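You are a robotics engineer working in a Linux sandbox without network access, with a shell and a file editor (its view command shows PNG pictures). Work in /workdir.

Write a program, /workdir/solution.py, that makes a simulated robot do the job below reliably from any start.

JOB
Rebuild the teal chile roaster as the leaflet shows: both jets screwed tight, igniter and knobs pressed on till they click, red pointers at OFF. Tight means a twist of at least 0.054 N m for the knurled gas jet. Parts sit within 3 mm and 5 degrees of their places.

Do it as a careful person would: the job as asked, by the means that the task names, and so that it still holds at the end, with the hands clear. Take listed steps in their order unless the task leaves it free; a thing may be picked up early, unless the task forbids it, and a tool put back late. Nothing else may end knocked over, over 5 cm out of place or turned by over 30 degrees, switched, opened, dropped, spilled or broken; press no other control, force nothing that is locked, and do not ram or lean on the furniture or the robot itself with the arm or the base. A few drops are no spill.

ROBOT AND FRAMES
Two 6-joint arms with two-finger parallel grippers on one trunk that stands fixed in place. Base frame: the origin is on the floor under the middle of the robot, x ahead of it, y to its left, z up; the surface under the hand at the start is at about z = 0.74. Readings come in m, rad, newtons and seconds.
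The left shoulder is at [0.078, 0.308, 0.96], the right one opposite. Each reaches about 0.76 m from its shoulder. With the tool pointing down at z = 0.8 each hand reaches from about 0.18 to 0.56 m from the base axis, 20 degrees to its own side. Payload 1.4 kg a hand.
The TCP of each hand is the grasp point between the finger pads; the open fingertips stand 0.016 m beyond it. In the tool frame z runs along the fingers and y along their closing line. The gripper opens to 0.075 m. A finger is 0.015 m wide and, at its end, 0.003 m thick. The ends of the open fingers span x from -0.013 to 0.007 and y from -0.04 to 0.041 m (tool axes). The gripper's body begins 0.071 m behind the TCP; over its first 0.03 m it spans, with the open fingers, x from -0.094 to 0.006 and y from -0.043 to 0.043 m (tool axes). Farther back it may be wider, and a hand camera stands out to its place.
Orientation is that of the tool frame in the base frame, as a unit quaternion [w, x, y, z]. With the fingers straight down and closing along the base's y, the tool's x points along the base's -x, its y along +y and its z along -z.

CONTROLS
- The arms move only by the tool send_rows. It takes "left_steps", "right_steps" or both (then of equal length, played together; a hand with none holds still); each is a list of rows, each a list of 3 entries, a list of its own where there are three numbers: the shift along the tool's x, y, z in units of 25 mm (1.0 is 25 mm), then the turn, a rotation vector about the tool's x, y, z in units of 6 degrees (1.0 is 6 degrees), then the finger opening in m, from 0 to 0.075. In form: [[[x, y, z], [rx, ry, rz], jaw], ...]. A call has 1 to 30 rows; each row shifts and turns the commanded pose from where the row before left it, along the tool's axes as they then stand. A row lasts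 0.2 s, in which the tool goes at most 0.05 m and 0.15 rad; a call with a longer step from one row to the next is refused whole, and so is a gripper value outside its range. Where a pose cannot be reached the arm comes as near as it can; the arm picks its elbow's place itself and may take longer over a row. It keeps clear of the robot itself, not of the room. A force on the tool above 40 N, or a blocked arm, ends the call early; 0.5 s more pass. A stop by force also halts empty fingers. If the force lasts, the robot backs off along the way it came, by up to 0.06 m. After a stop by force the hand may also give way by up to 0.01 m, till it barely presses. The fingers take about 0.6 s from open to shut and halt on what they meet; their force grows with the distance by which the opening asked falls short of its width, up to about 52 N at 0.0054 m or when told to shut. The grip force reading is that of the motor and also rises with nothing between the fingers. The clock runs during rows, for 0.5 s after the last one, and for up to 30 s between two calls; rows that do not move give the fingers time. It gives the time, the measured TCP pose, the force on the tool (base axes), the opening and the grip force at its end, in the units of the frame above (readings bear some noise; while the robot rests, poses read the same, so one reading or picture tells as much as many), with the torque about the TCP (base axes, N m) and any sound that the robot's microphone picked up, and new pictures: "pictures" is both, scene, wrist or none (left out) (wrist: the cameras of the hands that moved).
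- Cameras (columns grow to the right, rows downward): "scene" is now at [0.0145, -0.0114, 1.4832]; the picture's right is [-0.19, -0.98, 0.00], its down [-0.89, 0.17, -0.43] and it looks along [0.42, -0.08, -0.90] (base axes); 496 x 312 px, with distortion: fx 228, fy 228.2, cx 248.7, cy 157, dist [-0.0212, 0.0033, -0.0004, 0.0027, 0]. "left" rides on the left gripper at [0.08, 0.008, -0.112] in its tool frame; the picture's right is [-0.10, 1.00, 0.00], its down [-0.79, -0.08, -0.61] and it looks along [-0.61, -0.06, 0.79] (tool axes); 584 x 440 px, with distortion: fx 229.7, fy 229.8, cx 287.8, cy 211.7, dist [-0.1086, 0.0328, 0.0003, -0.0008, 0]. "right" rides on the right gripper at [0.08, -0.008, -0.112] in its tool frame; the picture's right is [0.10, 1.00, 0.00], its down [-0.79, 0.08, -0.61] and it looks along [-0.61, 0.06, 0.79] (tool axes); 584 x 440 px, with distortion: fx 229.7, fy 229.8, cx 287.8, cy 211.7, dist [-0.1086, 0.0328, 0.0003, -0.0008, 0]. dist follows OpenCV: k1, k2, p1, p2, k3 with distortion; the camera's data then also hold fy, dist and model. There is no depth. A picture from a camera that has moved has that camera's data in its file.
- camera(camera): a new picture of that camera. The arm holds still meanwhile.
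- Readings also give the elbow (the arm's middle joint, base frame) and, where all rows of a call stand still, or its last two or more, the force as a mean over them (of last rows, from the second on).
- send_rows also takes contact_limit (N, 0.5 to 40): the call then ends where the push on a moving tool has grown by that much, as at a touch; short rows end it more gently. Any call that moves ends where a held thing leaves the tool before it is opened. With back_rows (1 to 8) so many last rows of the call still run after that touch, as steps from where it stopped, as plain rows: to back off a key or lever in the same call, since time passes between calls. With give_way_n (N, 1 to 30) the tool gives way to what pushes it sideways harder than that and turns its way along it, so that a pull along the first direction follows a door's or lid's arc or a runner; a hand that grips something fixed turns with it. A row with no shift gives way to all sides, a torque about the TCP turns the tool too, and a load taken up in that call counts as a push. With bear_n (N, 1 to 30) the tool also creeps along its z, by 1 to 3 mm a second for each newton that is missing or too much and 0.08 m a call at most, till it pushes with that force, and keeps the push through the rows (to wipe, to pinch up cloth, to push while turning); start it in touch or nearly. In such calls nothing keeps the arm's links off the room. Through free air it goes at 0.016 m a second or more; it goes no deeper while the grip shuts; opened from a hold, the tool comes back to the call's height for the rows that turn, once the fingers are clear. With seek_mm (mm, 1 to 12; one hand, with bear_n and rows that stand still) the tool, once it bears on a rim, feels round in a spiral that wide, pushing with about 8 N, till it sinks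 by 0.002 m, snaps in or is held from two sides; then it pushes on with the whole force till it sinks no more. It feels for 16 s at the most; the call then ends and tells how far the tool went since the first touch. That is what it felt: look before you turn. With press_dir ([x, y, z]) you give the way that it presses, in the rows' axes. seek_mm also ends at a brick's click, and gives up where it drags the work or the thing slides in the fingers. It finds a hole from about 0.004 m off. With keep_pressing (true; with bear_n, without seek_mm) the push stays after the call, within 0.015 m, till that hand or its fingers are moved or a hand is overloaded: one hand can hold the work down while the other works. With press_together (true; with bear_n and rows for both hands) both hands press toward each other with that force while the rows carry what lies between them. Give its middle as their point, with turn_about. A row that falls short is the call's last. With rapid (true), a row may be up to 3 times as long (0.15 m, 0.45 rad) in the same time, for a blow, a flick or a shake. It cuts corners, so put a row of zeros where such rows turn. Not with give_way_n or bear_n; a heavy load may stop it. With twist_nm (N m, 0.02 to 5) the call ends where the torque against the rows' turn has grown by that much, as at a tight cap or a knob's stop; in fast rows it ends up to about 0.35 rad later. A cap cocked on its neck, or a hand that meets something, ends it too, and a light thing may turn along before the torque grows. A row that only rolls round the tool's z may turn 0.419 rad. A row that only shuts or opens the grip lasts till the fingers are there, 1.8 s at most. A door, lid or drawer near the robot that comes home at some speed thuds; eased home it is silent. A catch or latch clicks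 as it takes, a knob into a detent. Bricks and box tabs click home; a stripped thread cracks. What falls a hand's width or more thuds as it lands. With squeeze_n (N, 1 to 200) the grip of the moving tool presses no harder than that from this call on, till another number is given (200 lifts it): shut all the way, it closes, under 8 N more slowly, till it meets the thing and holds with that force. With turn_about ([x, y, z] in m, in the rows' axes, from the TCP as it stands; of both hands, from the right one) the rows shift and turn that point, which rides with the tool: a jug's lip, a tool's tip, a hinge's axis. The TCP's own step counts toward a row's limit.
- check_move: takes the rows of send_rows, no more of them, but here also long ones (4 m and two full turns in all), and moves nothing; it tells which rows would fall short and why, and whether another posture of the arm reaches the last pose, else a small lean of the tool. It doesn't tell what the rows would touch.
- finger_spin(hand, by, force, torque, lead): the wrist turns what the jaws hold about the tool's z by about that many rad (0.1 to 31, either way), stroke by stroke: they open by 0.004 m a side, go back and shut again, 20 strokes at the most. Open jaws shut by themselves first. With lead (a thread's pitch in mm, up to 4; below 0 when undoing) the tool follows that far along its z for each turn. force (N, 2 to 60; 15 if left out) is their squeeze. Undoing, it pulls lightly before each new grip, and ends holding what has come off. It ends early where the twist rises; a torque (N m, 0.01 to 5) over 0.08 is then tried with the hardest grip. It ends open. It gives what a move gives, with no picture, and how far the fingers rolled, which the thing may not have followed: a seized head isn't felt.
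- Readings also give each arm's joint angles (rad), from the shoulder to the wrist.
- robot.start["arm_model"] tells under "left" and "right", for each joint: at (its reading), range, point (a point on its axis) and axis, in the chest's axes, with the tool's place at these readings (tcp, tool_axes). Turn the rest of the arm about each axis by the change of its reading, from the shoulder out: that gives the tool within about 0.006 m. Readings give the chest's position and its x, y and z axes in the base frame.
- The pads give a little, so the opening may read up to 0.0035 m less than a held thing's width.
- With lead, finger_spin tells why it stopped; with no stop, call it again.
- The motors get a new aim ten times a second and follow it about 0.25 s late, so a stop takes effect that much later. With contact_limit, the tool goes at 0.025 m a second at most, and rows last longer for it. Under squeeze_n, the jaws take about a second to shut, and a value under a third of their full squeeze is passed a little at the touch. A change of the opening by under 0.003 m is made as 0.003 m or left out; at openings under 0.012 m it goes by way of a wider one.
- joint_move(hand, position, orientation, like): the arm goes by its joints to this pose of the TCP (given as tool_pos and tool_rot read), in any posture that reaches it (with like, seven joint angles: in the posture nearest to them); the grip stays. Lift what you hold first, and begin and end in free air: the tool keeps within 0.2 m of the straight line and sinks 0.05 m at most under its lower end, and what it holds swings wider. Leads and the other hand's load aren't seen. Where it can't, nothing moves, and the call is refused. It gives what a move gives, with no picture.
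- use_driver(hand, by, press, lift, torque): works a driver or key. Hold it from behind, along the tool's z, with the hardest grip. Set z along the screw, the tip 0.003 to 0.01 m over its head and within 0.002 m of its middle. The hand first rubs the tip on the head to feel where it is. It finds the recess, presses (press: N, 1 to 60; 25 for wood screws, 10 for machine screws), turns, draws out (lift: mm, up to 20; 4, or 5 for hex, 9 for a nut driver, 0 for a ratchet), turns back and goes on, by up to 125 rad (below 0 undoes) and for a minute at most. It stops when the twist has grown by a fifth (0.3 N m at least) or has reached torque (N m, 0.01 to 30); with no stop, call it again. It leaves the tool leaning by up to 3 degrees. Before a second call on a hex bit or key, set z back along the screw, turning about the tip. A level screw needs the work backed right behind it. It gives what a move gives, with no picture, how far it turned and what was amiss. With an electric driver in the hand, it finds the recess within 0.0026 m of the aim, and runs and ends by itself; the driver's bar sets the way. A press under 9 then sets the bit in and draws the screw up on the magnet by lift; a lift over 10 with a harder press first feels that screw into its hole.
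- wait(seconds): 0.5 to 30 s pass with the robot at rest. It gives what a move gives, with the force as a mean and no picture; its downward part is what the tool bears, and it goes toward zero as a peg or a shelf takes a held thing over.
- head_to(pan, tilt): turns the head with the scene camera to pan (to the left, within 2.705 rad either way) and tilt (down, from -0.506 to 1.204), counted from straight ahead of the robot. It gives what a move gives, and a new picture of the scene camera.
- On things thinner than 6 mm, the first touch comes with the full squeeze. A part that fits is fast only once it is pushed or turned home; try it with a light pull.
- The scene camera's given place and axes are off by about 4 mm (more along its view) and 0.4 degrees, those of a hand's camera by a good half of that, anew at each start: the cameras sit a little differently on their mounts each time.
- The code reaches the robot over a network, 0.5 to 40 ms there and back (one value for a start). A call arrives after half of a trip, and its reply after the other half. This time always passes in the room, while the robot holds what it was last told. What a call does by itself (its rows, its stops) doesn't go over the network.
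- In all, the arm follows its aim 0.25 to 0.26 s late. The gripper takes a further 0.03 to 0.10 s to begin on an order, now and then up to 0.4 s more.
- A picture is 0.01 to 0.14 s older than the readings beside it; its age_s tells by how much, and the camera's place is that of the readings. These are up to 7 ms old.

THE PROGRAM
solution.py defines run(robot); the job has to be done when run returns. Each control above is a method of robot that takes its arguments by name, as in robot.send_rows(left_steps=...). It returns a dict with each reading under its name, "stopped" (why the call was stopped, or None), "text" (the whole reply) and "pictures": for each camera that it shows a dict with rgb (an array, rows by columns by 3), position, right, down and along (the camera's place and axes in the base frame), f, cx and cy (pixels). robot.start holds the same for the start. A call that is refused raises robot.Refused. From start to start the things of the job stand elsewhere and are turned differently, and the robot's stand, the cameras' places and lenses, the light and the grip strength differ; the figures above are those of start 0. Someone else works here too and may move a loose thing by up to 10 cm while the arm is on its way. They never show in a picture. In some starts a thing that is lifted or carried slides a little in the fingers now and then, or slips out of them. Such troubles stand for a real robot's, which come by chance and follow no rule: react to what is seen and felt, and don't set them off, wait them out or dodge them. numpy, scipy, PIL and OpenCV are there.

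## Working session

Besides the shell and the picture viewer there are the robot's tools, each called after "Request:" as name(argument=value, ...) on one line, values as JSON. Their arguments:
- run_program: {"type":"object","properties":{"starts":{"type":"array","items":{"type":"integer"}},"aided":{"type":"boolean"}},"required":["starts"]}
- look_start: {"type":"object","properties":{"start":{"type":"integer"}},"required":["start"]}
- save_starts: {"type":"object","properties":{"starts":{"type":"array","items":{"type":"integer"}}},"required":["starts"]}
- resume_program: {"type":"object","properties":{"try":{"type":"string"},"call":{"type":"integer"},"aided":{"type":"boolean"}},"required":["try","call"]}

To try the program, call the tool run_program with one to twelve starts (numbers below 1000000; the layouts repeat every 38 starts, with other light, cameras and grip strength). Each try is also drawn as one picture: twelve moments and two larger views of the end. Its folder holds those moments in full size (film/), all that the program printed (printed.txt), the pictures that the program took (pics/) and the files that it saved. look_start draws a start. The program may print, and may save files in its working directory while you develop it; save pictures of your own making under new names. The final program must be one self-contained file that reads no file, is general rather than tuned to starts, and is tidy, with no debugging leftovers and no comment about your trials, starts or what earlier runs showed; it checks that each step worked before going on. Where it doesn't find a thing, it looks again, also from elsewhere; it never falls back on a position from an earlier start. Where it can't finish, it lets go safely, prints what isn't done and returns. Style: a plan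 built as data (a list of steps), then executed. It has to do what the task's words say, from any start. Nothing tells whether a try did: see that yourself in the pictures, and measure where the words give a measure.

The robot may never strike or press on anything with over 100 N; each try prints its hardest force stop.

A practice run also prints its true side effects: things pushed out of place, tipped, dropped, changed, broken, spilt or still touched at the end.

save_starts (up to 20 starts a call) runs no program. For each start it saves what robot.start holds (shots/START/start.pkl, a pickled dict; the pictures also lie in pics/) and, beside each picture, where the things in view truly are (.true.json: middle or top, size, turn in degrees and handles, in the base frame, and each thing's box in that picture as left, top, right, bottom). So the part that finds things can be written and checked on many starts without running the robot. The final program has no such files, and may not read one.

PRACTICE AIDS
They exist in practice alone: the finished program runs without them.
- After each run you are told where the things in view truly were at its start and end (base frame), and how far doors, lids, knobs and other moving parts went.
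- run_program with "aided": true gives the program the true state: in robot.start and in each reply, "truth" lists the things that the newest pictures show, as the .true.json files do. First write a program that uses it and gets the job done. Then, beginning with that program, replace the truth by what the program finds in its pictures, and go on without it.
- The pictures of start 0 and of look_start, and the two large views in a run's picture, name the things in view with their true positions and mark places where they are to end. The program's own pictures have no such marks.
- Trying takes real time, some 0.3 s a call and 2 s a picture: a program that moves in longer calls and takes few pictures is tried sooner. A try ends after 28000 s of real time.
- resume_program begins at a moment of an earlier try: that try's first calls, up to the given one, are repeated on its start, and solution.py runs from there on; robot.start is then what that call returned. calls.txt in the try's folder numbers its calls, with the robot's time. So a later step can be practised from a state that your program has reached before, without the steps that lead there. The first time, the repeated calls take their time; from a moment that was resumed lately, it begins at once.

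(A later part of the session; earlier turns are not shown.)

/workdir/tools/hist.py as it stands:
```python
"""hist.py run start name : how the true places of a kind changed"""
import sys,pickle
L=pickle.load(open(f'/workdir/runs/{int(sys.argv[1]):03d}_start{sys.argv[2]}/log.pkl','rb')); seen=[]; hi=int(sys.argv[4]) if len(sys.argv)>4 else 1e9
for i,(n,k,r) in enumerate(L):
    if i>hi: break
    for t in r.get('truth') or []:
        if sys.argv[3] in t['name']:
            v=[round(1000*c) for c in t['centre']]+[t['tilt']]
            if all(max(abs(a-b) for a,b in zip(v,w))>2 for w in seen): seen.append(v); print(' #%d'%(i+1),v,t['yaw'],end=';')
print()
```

```bash
cd /workdir; python tools/lg.py 49 27 2 372 392 | cut -c1-220 | grep -v "sight \(roaster\|board\)" | grep -v "stock \(pan\|small\|large\|roast\|gas k\|burn\)" | sed -n 1,30p; cat tools/nv.py; python tools/nv.py 49 27 376,381,384,389,392 igniter 60 1
```

```text
##### 049_start27
#372 ===== seat_part press in the igniter real 687 cpu 21
#372 route 4.39 right (497.2 -175.7 740.0 | yaw 0.0 tilt 0.0) (496.5 -175.7 770.9 | yaw 0.0 tilt 10.0)
#376 sight stand s0.98 n170 (-0.9 -0.6 -1.1 | -0.2 0.0 -0.1) 2.62 
#376 again igniter (497.9 -168.1 740.0 | yaw 0.1 tilt 0.0) s0.32 n34 | err [-6.1 -3.1 10. ] tilt 90
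#376 TROUBLE the igniter is not where it was
#381 sight stand s0.99 n216 (0.2 -0.7 0.9 | 0.1 0.8 0.5) 10.53 
#381 again pan support (443.9 -276.3 745.5 | yaw 0.5 tilt 0.1) s0.89 n64 | err [-0.9 -1.2 0. ] tilt 0 dyaw 0.5
#381 again pan support (444.0 -235.8 745.6 | yaw -0.2 tilt 0.5) s0.85 n76 | err [-0.8 -1.1 0.1] tilt 0 dyaw -0.2
#381 stock igniter (492.6 -173.3 740.3 | yaw 0.1 tilt 12.6) s0.89 n27 1.81 | err [-8.2 -9.6 9.9] tilt 90
#381 stock igniter (492.8 -173.2 740.3 | yaw 0.2 tilt 11.9) s0.89 n27 0.77 | err [-8.2 -9.6 10. ] tilt 90
#381 stock igniter (497.6 -168.0 740.2 | yaw 0.0 tilt 12.6) s0.85 n27 1.00 | err [-3.3 -4.5 9.8] tilt 90
#381 stock igniter (512.0 -154.1 745.3 | yaw -130.7 tilt 85.4) s0.76 n38 0.73 | err [-2.6 -1. 0.6] tilt 90
#381 stock igniter (487.0 -181.9 746.0 | yaw 48.8 tilt 90.0) s0.63 n45 1.09 | err [-6.4 -4.9 -0. ] tilt 90
#381 stock igniter (482.5 -182.0 746.0 | yaw 40.5 tilt 90.0) s0.55 n36 0.74 | err [-9.3 -6.6 -0. ] tilt 90
#381 stock igniter (520.1 -164.2 746.0 | yaw -166.6 tilt 90.0) s0.32 n45 0.24 | err [ 0.5 -2.9 0. ] tilt 90
#381 route 6.68 right (492.6 -173.3 740.6 | yaw 0.1 tilt 12.6) (496.1 -176.0 771.7 | yaw 60.6 tilt 9.7)
#384 sight stand s1.00 n197 (-1.2 -0.2 -0.4 | -0.3 -0.2 -0.4) 3.42 
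#384 again igniter (494.2 -172.3 740.8 | yaw 1.2 tilt 11.8) s0.25 n39 | err [-7. -5.7 10.5] tilt 90
#384 TROUBLE the igniter is not where it was
#389 sight stand s0.99 n217 (0.5 -0.5 1.1 | 0.1 0.3 0.4) 5.77 
#389 again pan support (444.2 -276.4 746.0 | yaw 0.6 tilt 0.1) s0.77 n60 | err [-0.6 -1.1 0.6] tilt 0 dyaw 0.6
#389 again pan support (443.7 -235.9 745.4 | yaw -0.3 tilt 0.4) s0.88 n89 | err [-1.1 -1.2 -0.1] tilt 0 dyaw -0.3
#389 stock igniter (497.8 -168.0 740.1 | yaw -0.1 tilt 11.4) s0.85 n27 1.72 | err [-3.4 -4.5 9.7] tilt 90
#389 stock igniter (493.8 -172.6 740.2 | yaw -0.1 tilt 10.3) s0.90 n28 1.00 | err [ -9. -10.2 10. ] tilt 90
#389 stock igniter (493.7 -172.6 740.2 | yaw -0.1 tilt 10.3) s0.90 n28 1.00 | err [ -9. -10.1 10. ] tilt 90
#389 stock igniter (512.8 -154.7 746.0 | yaw -135.1 tilt 90.0) s0.74 n42 1.09 | err [-2.6 -1. -0. ] tilt 90
#389 stock igniter (487.0 -182.0 746.0 | yaw 48.3 tilt 90.0) s0.60 n46 0.54 | err [-6.4 -5. -0. ] tilt 90
#389 stock igniter (513.2 -155.2 746.0 | yaw -136.9 tilt 90.0) s0.61 n44 0.95 | err [-2.5 -1.1 -0. ] tilt 90
#389 stock igniter (482.4 -183.1 746.0 | yaw 41.6 tilt 90.0) s0.54 n36 0.62 | err [-9.6 -7.5 -0. ] tilt 90
"""nv.py run start out n1,n2.. [tagprefix] [half] : crops of fits"""
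import sys; sys.path.insert(0,'/workdir/tools')
from dr import *
def model_of(tag): return next((m for m in (*KINDS,*LANDMARKS) if tag.endswith(m.name)),None)
def view(items,out,half=45,scale=5,cols=4,plain=False):
    ims=[];lab=[]
    for n in items:
        m=model_of(n['tag']); s=reshot(n); c=carry(n['pose'],middle(m)) if isinstance(m,Kind) else n['pose'][:3,3]
        if plain: ims.append(crop(big(s,scale),s,c,half,scale)[...,::-1]); lab.append('')
        ims.append(crop(wire(s,m.shape,n['pose'],scale,step=1.5),s,c,half,scale)[...,::-1]); lab.append(f"#{n['n']} {n['tag']}")
    cv2.imwrite('/workdir/v/'+out,mont(ims,cols,1,lab))
def pickn(run,start,calls,pre=('inspect','load','again')):
    return [n for n in notes(run,start) if n['n'] in calls and n['tag'].startswith(pre)]
if __name__=='__main__':
    a=sys.argv; half=int(a[5]) if len(a)>5 else 45
    view(pickn(int(a[1]),'start'+a[2],list(map(int,a[3].split(','))),tuple(a[4].split(',')) if len(a)>4 else ('inspect','load','again')),'a.png',half,max(1,round(200/half)),plain=len(a)>6)Traceback (most recent call last):
  File "/workdir/tools/nv.py", line 16, in <module>
    view(pickn(int(a[1]),'start'+a[2],list(map(int,a[3].split(','))),tuple(a[4].split(',')) if len(a)>4 else ('inspect','load','again')),'a.png',half,max(1,round(200/half)),plain=len(a)>6)
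    ~~~~^^^^^^^^^^^^^^^^^^^^^^^^^^^^^^^^^^^^^^^^^^^^^^^^^^^^^^^^^^^^^^^^^^^^^^^^^^^^^^^^^^^^^^^^^^^^^^^^^^^^^^^^^^^^^^^^^^^^^^^^^^^^^^^^^^^^^^^^^^^^^^^^^^^^^^^^^^^^^^^^^^^^^^^^^^^^^^^^^^^^
  File "/workdir/tools/nv.py", line 11, in view
    cv2.imwrite('/workdir/v/'+out,mont(ims,cols,1,lab))
                                  ~~~~^^^^^^^^^^^^^^^^
  File "/workdir/tools/mont.py", line 4, in mont
    h=max(i.shape[0] for i in ims);w=max(i.shape[1] for i in ims)
ValueError: max() iterable argument is empty
```

View /workdir/v/a.png

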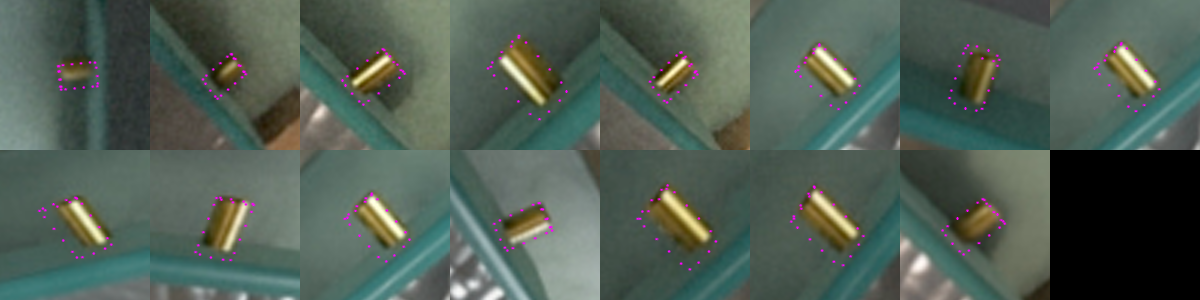

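```bash
cd /workdir; python tools/hist.py 49 35 jet 330 | cut -c1-900; python tools/lg.py 49 35 2 225 256 | cut -c1-200 | grep -v "sight" | sed -n 1,24p; python tools/lg.py 49 35 1 483 530 | cut -c1-200 | head -16
```

```text
 #1 [472, -235, 770, 0] -90.0; #6 [518, -235, 770, 0] -90.0; #104 [471, -235, 785, 2] -102.0; #105 [348, -22, 831, 1] -94.0; #106 [347, -22, 828, 1] -94.0; #108 [350, -27, 818, 2] -94.0; #112 [350, -26, 815, 2] -94.0; #114 [350, -28, 811, 0] -93.0; #188 [350, -28, 808, 0] 140.0; #240 [517, -232, 770, 0] -87.0; #241 [509, -200, 747, 90] 0.0;
##### 049_start35
#225 ===== seat_part screw in the right gas jet real 356 cpu 21
#228 study gas jet (527.0 -236.6 767.0 | yaw -158.5 tilt 86.9) s0.65 n51 [0.4 0.5 0.3 0.2 0.4 0.5 0.5 0.5 0.6 0.5 0.6 0.5 0.5] | err [ 1.5 -4.4 -3.3] tilt 0
#231 study gas jet (525.5 -233.6 769.1 | yaw -162.9 tilt 89.9) s0.50 n71 [0.5 0.9 0.5 0.5 0.9 1. 1. 1.1 1.1 0.7 1.1 1. 0.7] | err [-0.2 -0.9 -0.8] tilt 0
#234 study gas jet (524.0 -235.3 768.8 | yaw -160.8 tilt 89.9) s0.63 n71 [0.9 1.2 0.7 0.6 1.3 1.4 1.5 1.7 1.8 1.3 1.4 1.2 1. ] | err [-1.6 -2.9 -1.1] tilt 0
#234 route 105.64 right (524.0 -235.3 769.3 | yaw -160.8 tilt 90.0) (517.7 -237.5 782.4 | yaw 19.2 tilt 10.0)
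#234 rake 8.08 (521.7 -233.9 786.4 | yaw 19.2 tilt 15.0) (-13.8 39.7 0.0 | yaw 0.0 tilt 0.0)
#237 again gas jet (523.9 -234.2 769.1 | yaw -154.7 tilt 90.0) s0.67 n71 | err [-1.3 -2.6 -0.8] tilt 0
#240 reached (-0.3 -0.5 -0.7 | -0.1 0.2 0.1)
#244 again gas jet (506.6 -203.6 768.4 | yaw -152.6 tilt 81.2) s0.31 n72 | err [-9.5 -7.2 20.3] tilt 90
#247 again igniter (496.6 -287.1 753.0 | yaw -0.1 tilt 0.1) s1.00 n30 | err [ 1.6 -2.1 0. ] tilt 0
#247 stock gas jet (510.9 -203.8 739.9 | yaw 0.0 tilt 0.0) s1.00 n29 1.83 | err [ 1.8 -3.8 0.9] tilt 90
#247 stock gas jet (511.4 -210.6 761.3 | yaw 0.0 tilt 1.4) s0.55 n29 0.55 | err [ 2.2 -10.5 22.3] tilt 90
#250 study gas jet (513.2 -212.2 748.9 | yaw 115.2 tilt 88.6) s1.00 n26 [1. 0.5 0.6 0.6 0.8 1. 0.5 0.7 0.6 0.5 0.6 0.4 0.7] | err [ 0.7 -5. 1.8] tilt 90
#253 study gas jet (512.8 -204.0 741.3 | yaw -2.1 tilt 22.4) s0.95 n57 [1.9 0.9 1.2 1.2 1.7 1.7 1.1 1.2 1.1 0.9 1.2 1. 1.3] | err [ 1.3 -2. 1.7] tilt 90
#256 study gas jet (510.8 -204.1 743.1 | yaw 0.0 tilt 26.7) s0.74 n58 [2.7 1.6 1.6 1.6 2.5 2.5 1.6 1.9 1.6 1.5 1.8 1.4 1.9] | err [-1.7 -3.1 3.2] tilt 90
#256 route 363.68 right (510.8 -204.1 743.4 | yaw 0.0 tilt 26.7) (502.0 -202.2 761.7 | yaw -80.0 tilt 25.5)
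#256 TROUBLE the gas jet lies where no hand can take it
##### 049_start35
#483 inspect large flame cover s0.82 n279 | err [2.4 0.9 0. ] rel [ 0.4 -0.1 0. ] true [-0.3 -0.7 32. ] tilt 0
#483 confirm [ 0.1 -0.9 0. ] 0.67 0.48
#483 verdict True True [-0.3 -0.7 0. ] 0
#483 ===== seat_part set on the small flame ring real 1019 cpu 106
#483 route 13.14 left (601.9 130.6 746.0 | yaw 0.0 tilt 0.0) (596.2 132.1 766.8 | yaw -15.0 tilt 35.0)
#486 again small flame ring s0.98 n62 | err [-0.9 2.1 -1.5] tilt 0
#490 gripped 36.80 35.80 (0.3 -0.4 -0.3 | -0.2 0.1 -0.1)
#494 load small flame ring s0.96 n81 (-0.6 0.5 -0.0 | 0.8 2.4 -1.0) | err [-0.7 2.7 1. ] rel [-2.9 1.1 1. ] true [ 2.5 0.8 53. ] tilt 0
#496 poised (-0.5 -0.0 12.6 | -0.0 0.0 -0.2) [0. 0.] w36.8 bend 1.59
#499 lowered (1.7 -1.5 7.4 | -0.5 -0.4 0.1) 7.41 w36.8 bend 1.60
#502 poised (2.3 -0.8 12.8 | 0.0 -0.0 0.1) [ 2.1 -1.1] w36.8 bend 1.58
#505 lowered (4.2 -2.9 7.3 | -0.4 -0.5 0.1) 7.31 w36.8 bend 1.59
#508 poised (-2.6 1.1 13.0 | 0.0 -0.0 0.1) [-2.1 1.1] w36.8 bend 1.60
#511 lowered (-1.0 -0.6 7.1 | -0.3 -0.6 0.0) 7.10 w36.8 bend 1.61
#513 poised (1.9 1.3 12.6 | -0.1 0.1 -0.0) [2. 1.3] w36.8 bend 1.59
```

```bash
cd /workdir; wc -l src/*; cat src/70_arm.py
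```

```text
     4 src/05_dev.py
    87 src/10_geometry.py
    55 src/20_arm.py
   182 src/30_solids.py
   198 src/40_vision.py
    81 src/50_roaster.py
    72 src/51_hand.py
    88 src/52_models.py
   155 src/54_parts.py
    87 src/60_calibration.py
   202 src/70_arm.py
   366 src/80_bench.py
   114 src/82_route.py
   418 src/84_skills.py
    31 src/90_plan.py
    81 src/95_run.py
  2221 total
# ------------------------------------------------------------------ an arm

TRAVEL_HEIGHT = 845.0    # nothing of the hand or its load goes lower between two places
EASY_BEND = 0.85         # an elbow that is bent less reads badly and may stall
TRUNK = (170, 860)       # the hand is kept ahead of this x or above this z
DITHER = np.outer([1, -0.85, 0.7, -0.55, 0.4, -0.25, 0.1, 0], [12, 16, -16, 16, 16, 16]) / 1000


class Arm:
    """Moves one arm between true poses, through its joint angles."""

    def __init__(self, robot, side, calibration):
        self.robot, self.side, self.calibration = robot, side, calibration
        self.sign = np.sign(SHOULDER[side][1])
        self.take(robot.start)
        self.mount = inv(forward(side, self.q)[0]) @ camera_pose(robot.start["pictures"][side])
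        self.lens_shift = np.zeros(3)
        self.command = self.q     # the joint angles last asked for
        self.bias = np.zeros(6)   # by how much they lead the readings at rest
        self.jaw = 75.0           # the opening asked for
        self.load = None          # the part in the hand
        self.hold = None          # the grip that holds it
        self.held = np.eye(4)     # its pose in the tool frame
        self.weight = 0.0         # how much of it the arm bears
        self.adrift = False       # whether rows fell short, which leaves the command unknown
        self.clicks = 0
        self.failures = []        # poses of the hand that did not work

    def take(self, reply):
        read = frame(1000 * np.array(reply[self.side + "_tool_pos"]))
        w, x, y, z = reply[self.side + "_tool_rot"]
        read[:3, :3] = Rotation.from_quat([x, y, z, w]).as_matrix()
        self.reply, self.q = reply, inverse(self.side, read)
        self.width = 1000 * reply[self.side + "_width"]

    @property
    def pose(self):
        return self.calibration.pose(self.side, self.q)

    def heading(self, point):
        return np.degrees(np.arctan2(*(point - SHOULDER[self.side])[1::-1]))

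    def angles(self, poses, least_bend=LOW[2]):
        return self.calibration.angles(self.side, poses, least_bend)

    def strain(self, poses):
        """A cost for each pose that grows near the arm's limits and is infinite beyond them."""
        q = self.angles(poses, 0.0)
        margin = np.minimum(q - LOW, HIGH - q).min(-1)
        bend = np.minimum(q[..., 2], inverse(self.side, poses)[..., 2])
        room = (carry(poses, HAND_CORNERS)[..., ::2] - TRUNK).max(-1).min(-1)
        cost = (100 * np.maximum(0, 1.05 - bend) ** 2 + 300 * np.maximum(0, 0.22 - margin) ** 2
                + 0.1 * np.maximum(0, 25 - room) ** 2 + 20 * np.maximum(0, -2.0 - q[..., 1]))
        return np.where((margin > 0.03) & (bend > LOW[2]) & (room > 5), cost, np.inf)

    def aim(self, pose, force=(0, 0, 0), least_bend=LOW[2]):
        """The joint angles to ask for, for the hand to carry its load at a pose and push so."""
        q = np.clip(self.angles(pose, least_bend), LOW, HIGH)
        lift = np.array([0, 0, self.weight])
        wrench = np.r_[lift + force, np.cross(pose[:3, :3] @ self.held[:3, 3], lift)]
        return q + self.bias + forward(self.side, q)[1].T @ wrench / STIFFNESS

    def overshoot(self, poses, force):
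        """The poses that have to be asked for, for the hand to push so at each of these."""
        return np.array([self.calibration.pose(self.side, self.aim(pose, force)) for pose in poses])

    def play(self, path, **options):
        """Send one row for each set of joint angles."""
        path = np.clip(path, LOW - 0.03, HIGH + 0.01)
        for piece in np.split(path, range(30, len(path), 30)):
            poses = np.array([forward(self.side, q)[0] for q in (self.command, *piece)])
            steps = inv(poses[:-1]) @ poses[1:]
            turns = Rotation.from_matrix(steps[:, :3, :3]).as_rotvec(degrees=True)
            rows = [[shift.tolist(), turn.tolist(), self.jaw / 1000]
                    for shift, turn in zip(steps[:, :3, 3] / 25, turns / 6)]
            self.take(self.robot.send_rows(**{self.side + "_steps": rows}, **options))
            self.command = self.q if self.reply["stopped"] else piece[-1]
            self.clicks += any(sound in self.reply["text"] for sound in ("snap", "click"))
            self.adrift |= "out of reach" in self.reply["text"]
            if why := self.reply["stopped"]:
                raise (Blocked if "blocked" in why else Trouble)(f"the {self.side} arm stopped: {why}")
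            if "meet the other arm" in self.reply["text"]:
                self.anchor()
                raise Blocked("the arms are in each other's way")
        if self.adrift:
            self.anchor()

    def anchor(self):
        """Command the pose where the hand is."""
        position, orientation, like = (self.reply[f"{self.side}_{name}"]
                                       for name in ("tool_pos", "tool_rot", "joint angles"))
        self.command = self.q
        with suppress(self.robot.Refused):
            self.take(self.robot.joint_move(hand=self.side, position=position, orientation=orientation, like=like))
            self.adrift = False

    def paced(self, path, pace):
        """Rows through these joint angles at up to so many mm a row, easing in and out."""
        path = np.array([self.command, *path])
        poses = [forward(self.side, q)[0] for q in path]
        steps = np.array([twist(b, a) for a, b in zip(poses, poses[1:])])
        costs = np.max([norm(steps[:, :3]), 320 * norm(steps[:, 3:]),
                        250 * abs(np.diff(path, axis=0)).max(1)], 0) / pace
        marks = np.r_[0, np.cumsum(costs + 1e-6)]
        count = int(np.ceil(marks[-1])) + 2
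        speeds = np.minimum(1, np.minimum(np.arange(count), np.arange(count)[::-1]) * 0.4 + 0.3)
        times = np.cumsum(speeds) / speeds.sum() * marks[-1]
        return np.transpose([np.interp(times, marks, joint) for joint in path.T])

    def follow(self, path, pace=40.0):
        self.play(self.paced(path, pace))

    def straight(self, start, end):
        """Joint angles along a line. Where it rises, the elbow is not stretched further."""
        lower = min(start, end, key=lambda pose: pose[2, 3])
        upright = norm(twist(end, start)[:2]) < 3
        least_bend = min(EASY_BEND, self.angles(lower)[2] - 0.15) if upright else 0
        step = twist(end, start)
        count = int(max(norm(step[:3]) / 15, norm(step[3:]) / 0.06)) + 1
        return [self.aim(nudge(start, step * k / count), least_bend=max(LOW[2], least_bend))
                for k in range(1, count + 1)]

    def line(self, pose, pace=25.0):
        self.follow(self.straight(self.pose, pose), pace)

    def way_out(self, pose):
        """Poses on a short line from a pose, or from each of many, away from the other arm."""
        return np.array([at(0, y * self.sign, 0) @ pose for y in (0, 45, 90)])

    def outline(self):
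        """Points on the hand and its load, in the tool frame. The load may turn between the pads."""
        load = [carry(pivoted(self.held, angle), self.load.kind.surface) for angle in (-25, 0, 25) if self.load]
        return np.vstack([*hand_points(round(self.width)), *load])

    def airspace(self):
        """A shape over the wrist and forearm, which the other hand has to keep out of."""
        elbow = 1000 * np.array(self.reply[self.side + "_elbow"])
        corners = np.vstack([carry(self.pose, HAND_BODY[1].corners), circle(elbow, 40, 30)[:, :3]])
        return [Hull(FINGER, np.vstack([corners, corners + (0, 0, 500)]))]

    def travel(self, pose, relief):
        """Go straight up, across above everything on the way, and straight down to the pose."""
        points, floor = self.outline(), TRAVEL_HEIGHT

        def aloft(T):
            return raised(T, max(0, floor - carry(T, points)[:, 2].min()))

        def eased(T):
            return self.calibration.pose(self.side, self.angles(aloft(T), EASY_BEND))

        for floor in np.arange(floor, 1000, 12):
            q0, q1 = self.angles(eased(self.pose)), self.angles(eased(pose))
            across = np.array([eased(self.calibration.pose(self.side, q))
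                               for q in np.linspace(q0, q1, int(abs(q1 - q0).max() / 0.05) + 2)])
            if relief.clearance(across, points, 22).min() > 20:
                break
        self.follow(self.straight(self.pose, aloft(self.pose)) + [self.aim(T) for T in across]
                    + self.straight(aloft(pose), pose))

    def shake(self, q, size=1.0):
        """Ask for these joint angles, and shake the joints' friction off."""
        lead = self.paced([q], 20)[:-1] if abs(q - self.command).max() > 0.025 else []
        self.play([*lead, *q + size * DITHER])

    def settle(self, pose, within=0.6, tries=4, point=(0, 0, 0)):
        """Correct until a point of the hand is in place."""
        for k in range(tries):
            self.shake(self.aim(pose))
            lag = np.clip(self.angles(pose), LOW, HIGH) - self.q
            self.bias = np.clip(self.bias + (0.5 if k else 0.8) * lag, -0.08, 0.08)
            error = carry(pose, point) - carry(self.pose, point)
            if norm(error[:2]) < within and abs(error[2]) < 2 * within:
                break

    def relax(self):
        """Stop pushing and carrying, so that the arm does not spring when it lets go."""
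        self.weight = 0.0
        self.follow([self.q + self.bias], 20)

    def grip(self, opening, **options):
        self.jaw = float(np.clip(opening, 0, 75))
        self.play([self.command], **options)

    def shoot(self, bodies):
        picture = self.robot.camera(camera=self.side)["pictures"][self.side]
        self.q = inverse(self.side, camera_pose(picture) @ inv(self.mount))
        self.calibration.moved_to(self.side, self.q)
        shot = Shot(picture, None)
        self.locate(shot, bodies)
        return shot

    def locate(self, shot, bodies):
        """Give a shot the camera's pose and the bodies in view, as they are known by now."""
        hand = self.pose
        shot.pose = hand @ frame(self.lens_shift) @ self.mount
        shot.bodies = [(hand_shape(round(self.width)), hand), *bodies]

    def spread_at(self, point):
        """The covariance with which the camera tells the pose of a thing at this point."""
        return self.calibration.spread(self.calibration.sensitivity(self.side, self.q, point))
```

```bash
cd /workdir; cat src/80_bench.py
```

```text
# --------------------------------------------------------------- the bench

TABLE_PLACES = grid((490, 0), (330, 570), 3).reshape(-1, 3)
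LEFTWARD, RIGHTWARD, FORWARD, DOWNWARD = (0.3, 0.8, -1), (0.3, -0.8, -1), (0.9, 0, -1), (0, 0, -1)    # looks
ARMS_APART = 155.0    # the robot keeps the middles of its arms about so far from each other
VIEW_ATTITUDES = np.array([hand_pose((0, 0, 0), yaw, lean) @ at(0, 0, 0, roll)
                           for yaw in range(-75, 76, 25) for lean in range(0, 61, 5)
                           for roll in range(-90, 91, 30)])


class Bench:
    """Both arms, and what their cameras have told about the things on the table."""

    def __init__(self, robot):
        self.robot, self.calibration = robot, Calibration()
        self.arms = [Arm(robot, side, self.calibration) for side in SHOULDER]
        self.loose = []     # parts that lie about
        self.fitted = []    # steps whose parts sit on their seats
        self.rejected = []  # steps whose parts were found to sit badly, once for each time
        self.last_place = {}    # where each kind of part was last known to be
        self.surveyed = False    # whether the roaster has been looked for since it was last seen

    @property
    def roaster(self):
        return self.calibration.place(ROASTER)

    @property
    def carrier(self):
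        """The arm that holds a part, if any does."""
        return next((arm for arm in self.arms if arm.load), None)

    def fixtures(self, without=None):
        return ([(landmark.shape, self.calibration.place(landmark)) for landmark in LANDMARKS]
                + [(step.kind.shape, self.roaster @ step.seat) for step in self.fitted
                   if step is not without])

    def bodies(self, without=None):
        poses = {part: part.pose for part in self.loose}
        poses.update({arm.load: arm.pose @ arm.held for arm in self.arms if arm.load})
        return self.fixtures(without) + [(part.kind.shape, pose) for part, pose in poses.items()
                                         if part is not without]

    def around(self, arm, without=None):
        """What lies in an arm's view or way. That includes the other hand while it holds something."""
        return self.bodies(without) + self.busy_hand(self.other(arm))

    def busy_hand(self, arm):
        return [(hand_shape(round(arm.width)), arm.pose), (CAMERA_BODY, arm.pose)] if arm.load else []

    def relief(self, without=None, arm=None):
        bodies = self.around(arm, arm.load) if arm else self.bodies(without)
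        if arm and self.other(arm).load:
            bodies.append((self.other(arm).airspace(), np.eye(4)))
        return Relief([*bodies, (KEEP_OUT, self.calibration.place(BOARD))])

    def free_seats(self, kind):
        return [self.roaster @ step.seat for step in PLAN
                if step.kind is kind and step not in self.fitted]

    def homes(self, kind):
        return [self.calibration.place(STAND) @ home for home in kind.homes]

    def other(self, arm):
        return self.arms[arm is self.arms[0]]

    def nearer_arm(self, point):
        return min(self.arms, key=lambda arm: norm(point - SHOULDER[arm.side]))

    # Moving the cameras

    def park(self, arm):
        pose = hand_pose((250, 450 * arm.sign, 960), 40 * arm.sign, 10)
        if norm(arm.pose[:3, 3] - pose[:3, 3]) < 60:
            return
        relief, way_out = self.relief(arm=arm), arm.way_out(arm.pose)
        if self.other(arm).load and relief.clearance(way_out, arm.outline(), 9).min() > 8:
            arm.line(way_out[-1], 40)
        arm.travel(pose, relief)

    def move(self, arm, pose):
        """Bring an arm to a pose. The other one makes way, or is come at from the side if it is loaded."""
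        if self.other(arm).load:
            arm.travel(arm.way_out(pose)[-1], self.relief(arm=arm))
            arm.line(pose, 40)
        else:
            self.park(self.other(arm))
            arm.travel(pose, self.relief(arm=arm))

    def viewpoint(self, arm, point, distance, direction):
        """A pose from which the hand camera sees a point past the fingers, about so."""
        other, attitudes = self.other(arm), at(0, 0, 0, arm.heading(point)) @ VIEW_ATTITUDES
        sights = attitudes[:, :3, :3] @ (-0.27, 0, 0.96)
        slant = np.degrees(np.arccos(np.clip(sights @ direction / norm(direction), -1, 1)))
        slant += 60 * (cast(self.busy_hand(other), point, -sights)[1] == FINGER)
        relief, points, options = self.relief(arm=arm), arm.outline(), []
        for back in range(0, 121, 30):
            poses = attitudes.copy()
            poses[:, :3, 3] = point - (distance + back) * sights - poses[:, :3, :3] @ arm.mount[:3, 3]
            cost = slant + 0.15 * back + 2 * arm.strain(poses) + 3 * norm(arm.angles(poses) - arm.q)
            if other.load:
                gap = norm(skeleton(arm.side, poses)[:, :, None] - skeleton(other.side, other.pose)).min((1, 2))
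                cost += np.interp(gap - ARMS_APART, (0, 45), (45, 0), left=np.inf)
            ways = arm.way_out(poses) if other.load else poses[None]
            cost += np.where(relief.clearance(ways, points, 22).min(0) < 20, np.inf, arm.strain(ways[-1]))
            options.append((cost.min(), poses[cost.argmin()]))
        cost, pose = min(options, key=lambda option: option[0])
        if cost == np.inf:
            raise Unseen("no view of the place can be reached")
        return pose

    def look(self, arm, point, distance, direction=DOWNWARD):
        if not arm.load:
            arm.jaw = 75.0
        self.move(arm, self.viewpoint(arm, point, distance, np.array(direction)))
        arm.play([arm.command])
        return self.shoot(arm)

    def shoot(self, arm):
        """Take a picture and correct the calibration by the landmarks in it."""
        shot = arm.shoot(self.around(arm))
        shot.landmarks = [landmark for landmark in LANDMARKS if self.sight(arm, shot, landmark)]
        self.surveyed &= ROASTER not in shot.landmarks
        return shot

    # Landmarks

    def sight(self, arm, shot, landmark, reach=0):
        """Measure a landmark where it is expected, or up to so far from there."""
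        calibration = self.calibration
        calibration.doubt(landmark, 0.15, 0.04)
        expected = calibration.place(landmark)
        H = calibration.sensitivity(arm.side, arm.q, expected[:3, 3], landmark)
        doubt = calibration.spread(H)
        try:
            fits = [fit_edges(shot, landmark, expected, 4 * doubt, (6, 4, 2, 2))]
            if fits[0].score < 0.65:
                fits += [fit_edges(shot, landmark, expected, 4 * doubt, (16, 12, 8, 6, 4, 2, 2))]
            if reach and fits[-1].score < 0.55:
                fits += [fit_edges(shot, landmark, guess, 4 * doubt + spread(10, 1, 0.2, 3),
                                   (10, 8, 6, 4, 3, 2, 2))
                         for guess in landmark.candidates(shot, expected, reach, reach / 10,
                                                          range(-9, 10, 3), 5)]
        except Unseen:
            return False
        fit = max(fits, key=lambda fit: fit.score)
        seen = twist(fit.pose, expected)
        surprise = seen @ inv(doubt) @ seen
        note("sight " + landmark.name, shot, landmark, fit, seen, surprise)
        if fit.count < 60 or fit.score < np.interp(surprise, (8, 15, 30, 31), (0.32, 0.42, 0.42, 0.55)):
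            return False
        if surprise > 30:
            calibration.doubt(landmark, norm(seen[:2]), abs(np.degrees(seen[5])))
        calibration.update(H, seen, fit.information / (4 if landmark is ROASTER else 16))
        arm.locate(shot, self.around(arm))
        return True

    def survey_roaster(self, arm):
        for distance, direction in ((240, DOWNWARD), (320, DOWNWARD), (220, FORWARD)):
            shot = self.look(arm, carry(self.roaster, (-30, 0, 0)), distance, direction)
            if ROASTER in shot.landmarks or self.sight(arm, shot, ROASTER, 55):
                self.surveyed = True
                return
        self.find_landmarks()
        raise Trouble("the roaster was not where it had been")

    def find_landmarks(self):
        """Find the roaster, the board and the stand with the head's camera."""
        for arm in self.arms:
            self.park(arm)
        missing = list(LANDMARKS)
        for pan, tilt in ((0, 0.95), (0.35, 0.85), (-0.35, 0.85)):
            picture = self.robot.head_to(pan=pan, tilt=tilt)["pictures"]["scene"]
            shot = Shot(picture, camera_pose(picture))
            for landmark in list(missing):
                fit = overview(shot, landmark)
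                note("overview " + landmark.name, shot, landmark, fit)
                if fit.score > 0.35:
                    self.calibration.put(landmark, fit.pose, 8, 1.5)
                    missing.remove(landmark)
            if not missing:
                return
        raise Trouble(f"the {missing[0].name} is not in sight")

    def place_lens(self, arm):
        """Measure where the hand camera sits, by its own fingers over the bare table."""
        for y in (300, 360, 240):
            self.move(arm, hand_pose((260, y * arm.sign, 910), -90 * arm.sign))
            shot, hand = arm.shoot([]), arm.pose
            fit = fit_edges(shot, Fingers(arm.width), hand, spread(3, 3, 0.01, 0.01), (10, 6, 4, 2, 2))
            note("fingers", shot, None, fit, (inv(fit.pose) @ hand)[:3, 3])
            if fit.score > 0.55:
                arm.lens_shift += (inv(fit.pose) @ hand)[:3, 3]
                return
        raise Trouble(f"the {arm.side} fingers can't be made out")

    # Parts

    def rest(self, kind, pose):
        """The pose in which a part would lie about here, and whether it would lie level."""
        seats = [seat for seat in self.free_seats(kind) if abs(seat[2, 3] - pose[2, 3]) < 3]
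        for home in self.homes(kind) + seats:
            if norm(home[:2, 3] - pose[:2, 3]) < 6 and pose[2, 2] > 0.98:
                return at(*pose[:2, 3], home[2, 3], yaw_of(pose)), True
        if (rest := kind.rest_like(pose)) is not None:
            ground, placed, under = Relief(self.fixtures()), pose @ inv(rest), carry(rest, kind.surface)
            high = ground.height(carry(placed, under[under[:, 2] < 2])).max()
            borne = ground.height(circle(placed[:3, 3], 4, 3)).min() > high - 1
            if borne and abs(high - placed[2, 3]) < 5 and tilt_of(placed) < kind.lean + 2:
                return at(*placed[:2, 3], high, yaw_of(placed)) @ rest, True
        return self.grounded(kind, pose), False

    def grounded(self, kind, pose):
        """A pose brought into touch with the table or the board, if it lies in them or just above."""
        points = carry(pose, kind.surface)
        floor = Relief(self.fixtures()).height(points + circle((0, 0, 0), 3, 3)[:, None, :3]).min(0)
        rise = (np.minimum(floor, TABLE + BOARD_TOP) - points[:, 2]).max()
        return raised(pose, rise if rise > -6 else 0)

    def examine(self, arm, shot, kind, pose):
        """Fit a part to a picture, starting from about this pose."""
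        def fit(pose, reaches, aslant):
            pose, level = (self.grounded(kind, pose), False) if aslant else self.rest(kind, pose)
            doubt = spread(6, 0.5, 0.5, 8) if level else spread(6, 3, 8, 8)
            return fit_edges(shot, kind, pose, doubt + arm.spread_at(pose[:3, 3]), reaches)

        def turned_fit(pose, aslant):
            return fit(kind.best_turn(shot, fit(pose, (9, 6, 4, 3, 2), aslant).pose)[0], (3, 2, 2), aslant)

        first = turned_fit(pose, False)
        if 0.25 < first.score < 0.6 and (second := turned_fit(first.pose, True)).score > first.score + 0.15:
            return second
        return first

    def remeasure(self, arm, shot, part):
        """Fit a known part anew, or forget it if the picture does not show it there."""
        fit = best_nearby(lambda pose: self.examine(arm, shot, part.kind, pose), part.pose)
        note("again " + part.kind.name, shot, part.kind, fit)
        if fit.score > (0.3 if norm((fit.pose - part.pose)[:3, 3]) < 4 else 0.45):
            part.pose = self.rest(part.kind, fit.pose)[0]
        else:
            self.forget(part)
        return fit

    def forget(self, part):
        self.loose.remove(part)
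        self.last_place[part.kind] = part.pose[:3, 3]

    def missing(self, kind):
        there = self.loose + self.fitted + [arm.load for arm in self.arms if arm.load]
        return kind.count - sum(thing.kind is kind for thing in there)

    def take_stock(self, arm, shot):
        """Measure the known parts in a picture anew, and look for those that are missing."""
        shot.blank(self.fixtures())
        for part in [part for part in self.loose if part.kind.in_view(shot, part.pose, 20)]:
            self.remeasure(arm, shot, part)
        arm.locate(shot, self.bodies())
        shot.blank(self.bodies())
        for kind in KINDS:
            # The roaster's top is full of fittings, so it is searched only for what was lost up there.
            lost_high = kind in self.last_place and self.last_place[kind][2] > ROASTER.level - 20
            seats = [seat @ at(0, 0, 0, turn) for seat in self.free_seats(kind)
                     for turn in {0, *kind.spare_turns} if lost_high]
            self.admit(arm, shot, kind, self.homes(kind) + seats)
            if self.missing(kind):
                places = self.open_places(shot)
                places = places[lost_high | (places[:, 2] < ROASTER.level - 20)]
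                self.admit(arm, shot, kind, [guess for rest in kind.rests[:1 if kind is JET else None] for guess in
                                             kind.guesses(shot, headings(rest, ROUND, 15), places, 4)])

    def open_places(self, shot):
        """Places in a picture where no known part lies."""
        places = TABLE_PLACES.copy()
        places[:, 2] = Relief(self.fixtures()).height(places)
        places = places[(self.relief().height(places) == places[:, 2]) & (norm(places - shot.eye) < 420)]
        return places[shot.inside(shot.project(places))]

    def admit(self, arm, shot, kind, guesses):
        """Take on the missing parts that a picture shows near these guesses, the clearest first."""
        def evidence(fit):
            return fit.score + kind.likeness(shot, fit.pose)[0]

        fits = [self.examine(arm, shot, kind, kind.best_turn(shot, guess)[0]) for guess in guesses
                if self.missing(kind) and kind.in_view(shot, guess)]
        for fit in sorted(fits, key=evidence, reverse=True):
            note("stock " + kind.name, shot, kind, fit, evidence(fit))
            new = all(norm((part.pose - fit.pose)[:3, 3]) > 10 for part in self.loose if part.kind is kind)
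            clear = fit.score > 0.45 and evidence(fit) > kind.enough and kind.best_turn(shot, fit.pose)[1]
            if new and clear and self.missing(kind):
                self.loose.append(Part(kind, self.rest(kind, fit.pose)[0]))
                arm.locate(shot, self.bodies())
                shot.blank([(kind.shape, fit.pose)])

    def survey_parts(self):
        for landmark, x in ((STAND, -20), (STAND, 160), (BOARD, -110), (BOARD, 70)):
            point = carry(self.calibration.place(landmark), (x, 0, 10))
            arm = self.nearer_arm(point)
            self.take_stock(arm, self.look(arm, point, 260))

    def search(self, kind):
        """The loose parts of a kind. If none is known, look over the table, nearest places first."""
        near = np.r_[self.last_place.get(kind, self.roaster[:3, 3])[:2], TABLE + 20]
        points = grid((460, 0), (220, 420), (220, 210)).reshape(-1, 3) + (0, 0, TABLE + 20)
        points = [near, *sorted(points, key=lambda point: norm(point - near))]
        while not (parts := [part for part in self.loose if part.kind is kind]):
            if not points:
                self.last_place[kind] = self.roaster[:3, 3]
                raise Trouble(f"no {kind.name} is to be found")
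            arm = self.nearer_arm(points[0])
            self.take_stock(arm, self.look(arm, points.pop(0), 260))
        for part in parts if kind is JET else ():
            if all(norm((part.pose - place)[:3, 3]) > 6 for place in self.homes(kind) + self.free_seats(kind)):
                self.study(part)
        return parts

    def study(self, part):
        """Tell from three sides how a small part lies, where one picture leaves that open."""
        kind, arm, middle = part.kind, self.nearer_arm(part.pose[:3, 3]), part.kind.surface.mean(0)
        point = carry(part.pose, middle)
        ground = Relief(self.fixtures()).height(point)
        poses = [at(*(point - carry(attitude, middle))[:2], ground) @ attitude
                 for rest in kind.rests for attitude in headings(rest, kind.symmetry, 30)]
        scores = np.zeros(len(poses))
        for direction in (LEFTWARD, RIGHTWARD, FORWARD):
            shot = self.look(arm, point, 130, direction)
            fits = [self.examine(arm, shot, kind, pose) for pose in poses]
            scores += [fit.score for fit in fits]
            poses = [self.rest(kind, fit.pose)[0] if fit.score > 0.4 else pose for fit, pose in zip(fits, poses)]
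            note("study " + kind.name, shot, kind, fits[scores.argmax()], scores)
        part.pose = poses[scores.argmax()]

    def inspect(self, arm, kind, pose, directions):
        """Measure a part on the roaster from some sides. Gives its pose there, if it was seen."""
        doubt, seen = spread(3, 3, 4, 5), False
        for direction in directions:
            middle = carry(self.roaster @ pose, kind.surface.mean(0))
            shot = self.look(arm, middle, 150 + kind.radius, direction)
            guess = self.roaster @ pose
            fit = best_nearby(lambda start: fit_edges(shot, kind, guess, doubt, (8, 5, 3, 2, 2), start), guess)
            note("inspect " + kind.name, shot, kind, fit)
            if fit.score > 0.4:
                pose, seen = inv(self.roaster) @ fit.pose, True
                doubt = inv(inv(doubt) + fit.information / 4) + spread(0.4, 0.4, 0.4, 0.4)
        return pose if seen else None


def best_nearby(fit_from, pose):
    """The fit from a pose or, if that one is poor, from a little to the side if that is better."""
    fit = fit_from(pose)
    if fit.score > 0.7:
        return fit
    others = [fit_from(at(*shift, 0) @ pose) for shift in ((5, 0), (-5, 0), (0, 5), (0, -5))]
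    return max([fit, *others], key=lambda other: other.score + 0.05 * (other is fit))


def overview(shot, landmark):
    """The best fit of a landmark anywhere in a picture of the whole table."""
    fits = [Fit(None, 0.0, 0, None)]
    for yaw in (0, 180) if landmark is ROASTER else (0,):
        middle = at(520, 0, landmark.level, yaw)
        for rough in landmark.candidates(shot, middle, (200, 420), 12, (-5, 5), 2):
            fits += [fit_edges(shot, landmark, guess, spread(10, 2, 0.5, 5), (6, 4, 3, 2, 2))
                     for guess in landmark.candidates(shot, rough, 16, 4, range(-15, 16, 3), 1)]
    return max(fits, key=lambda fit: fit.score)
```

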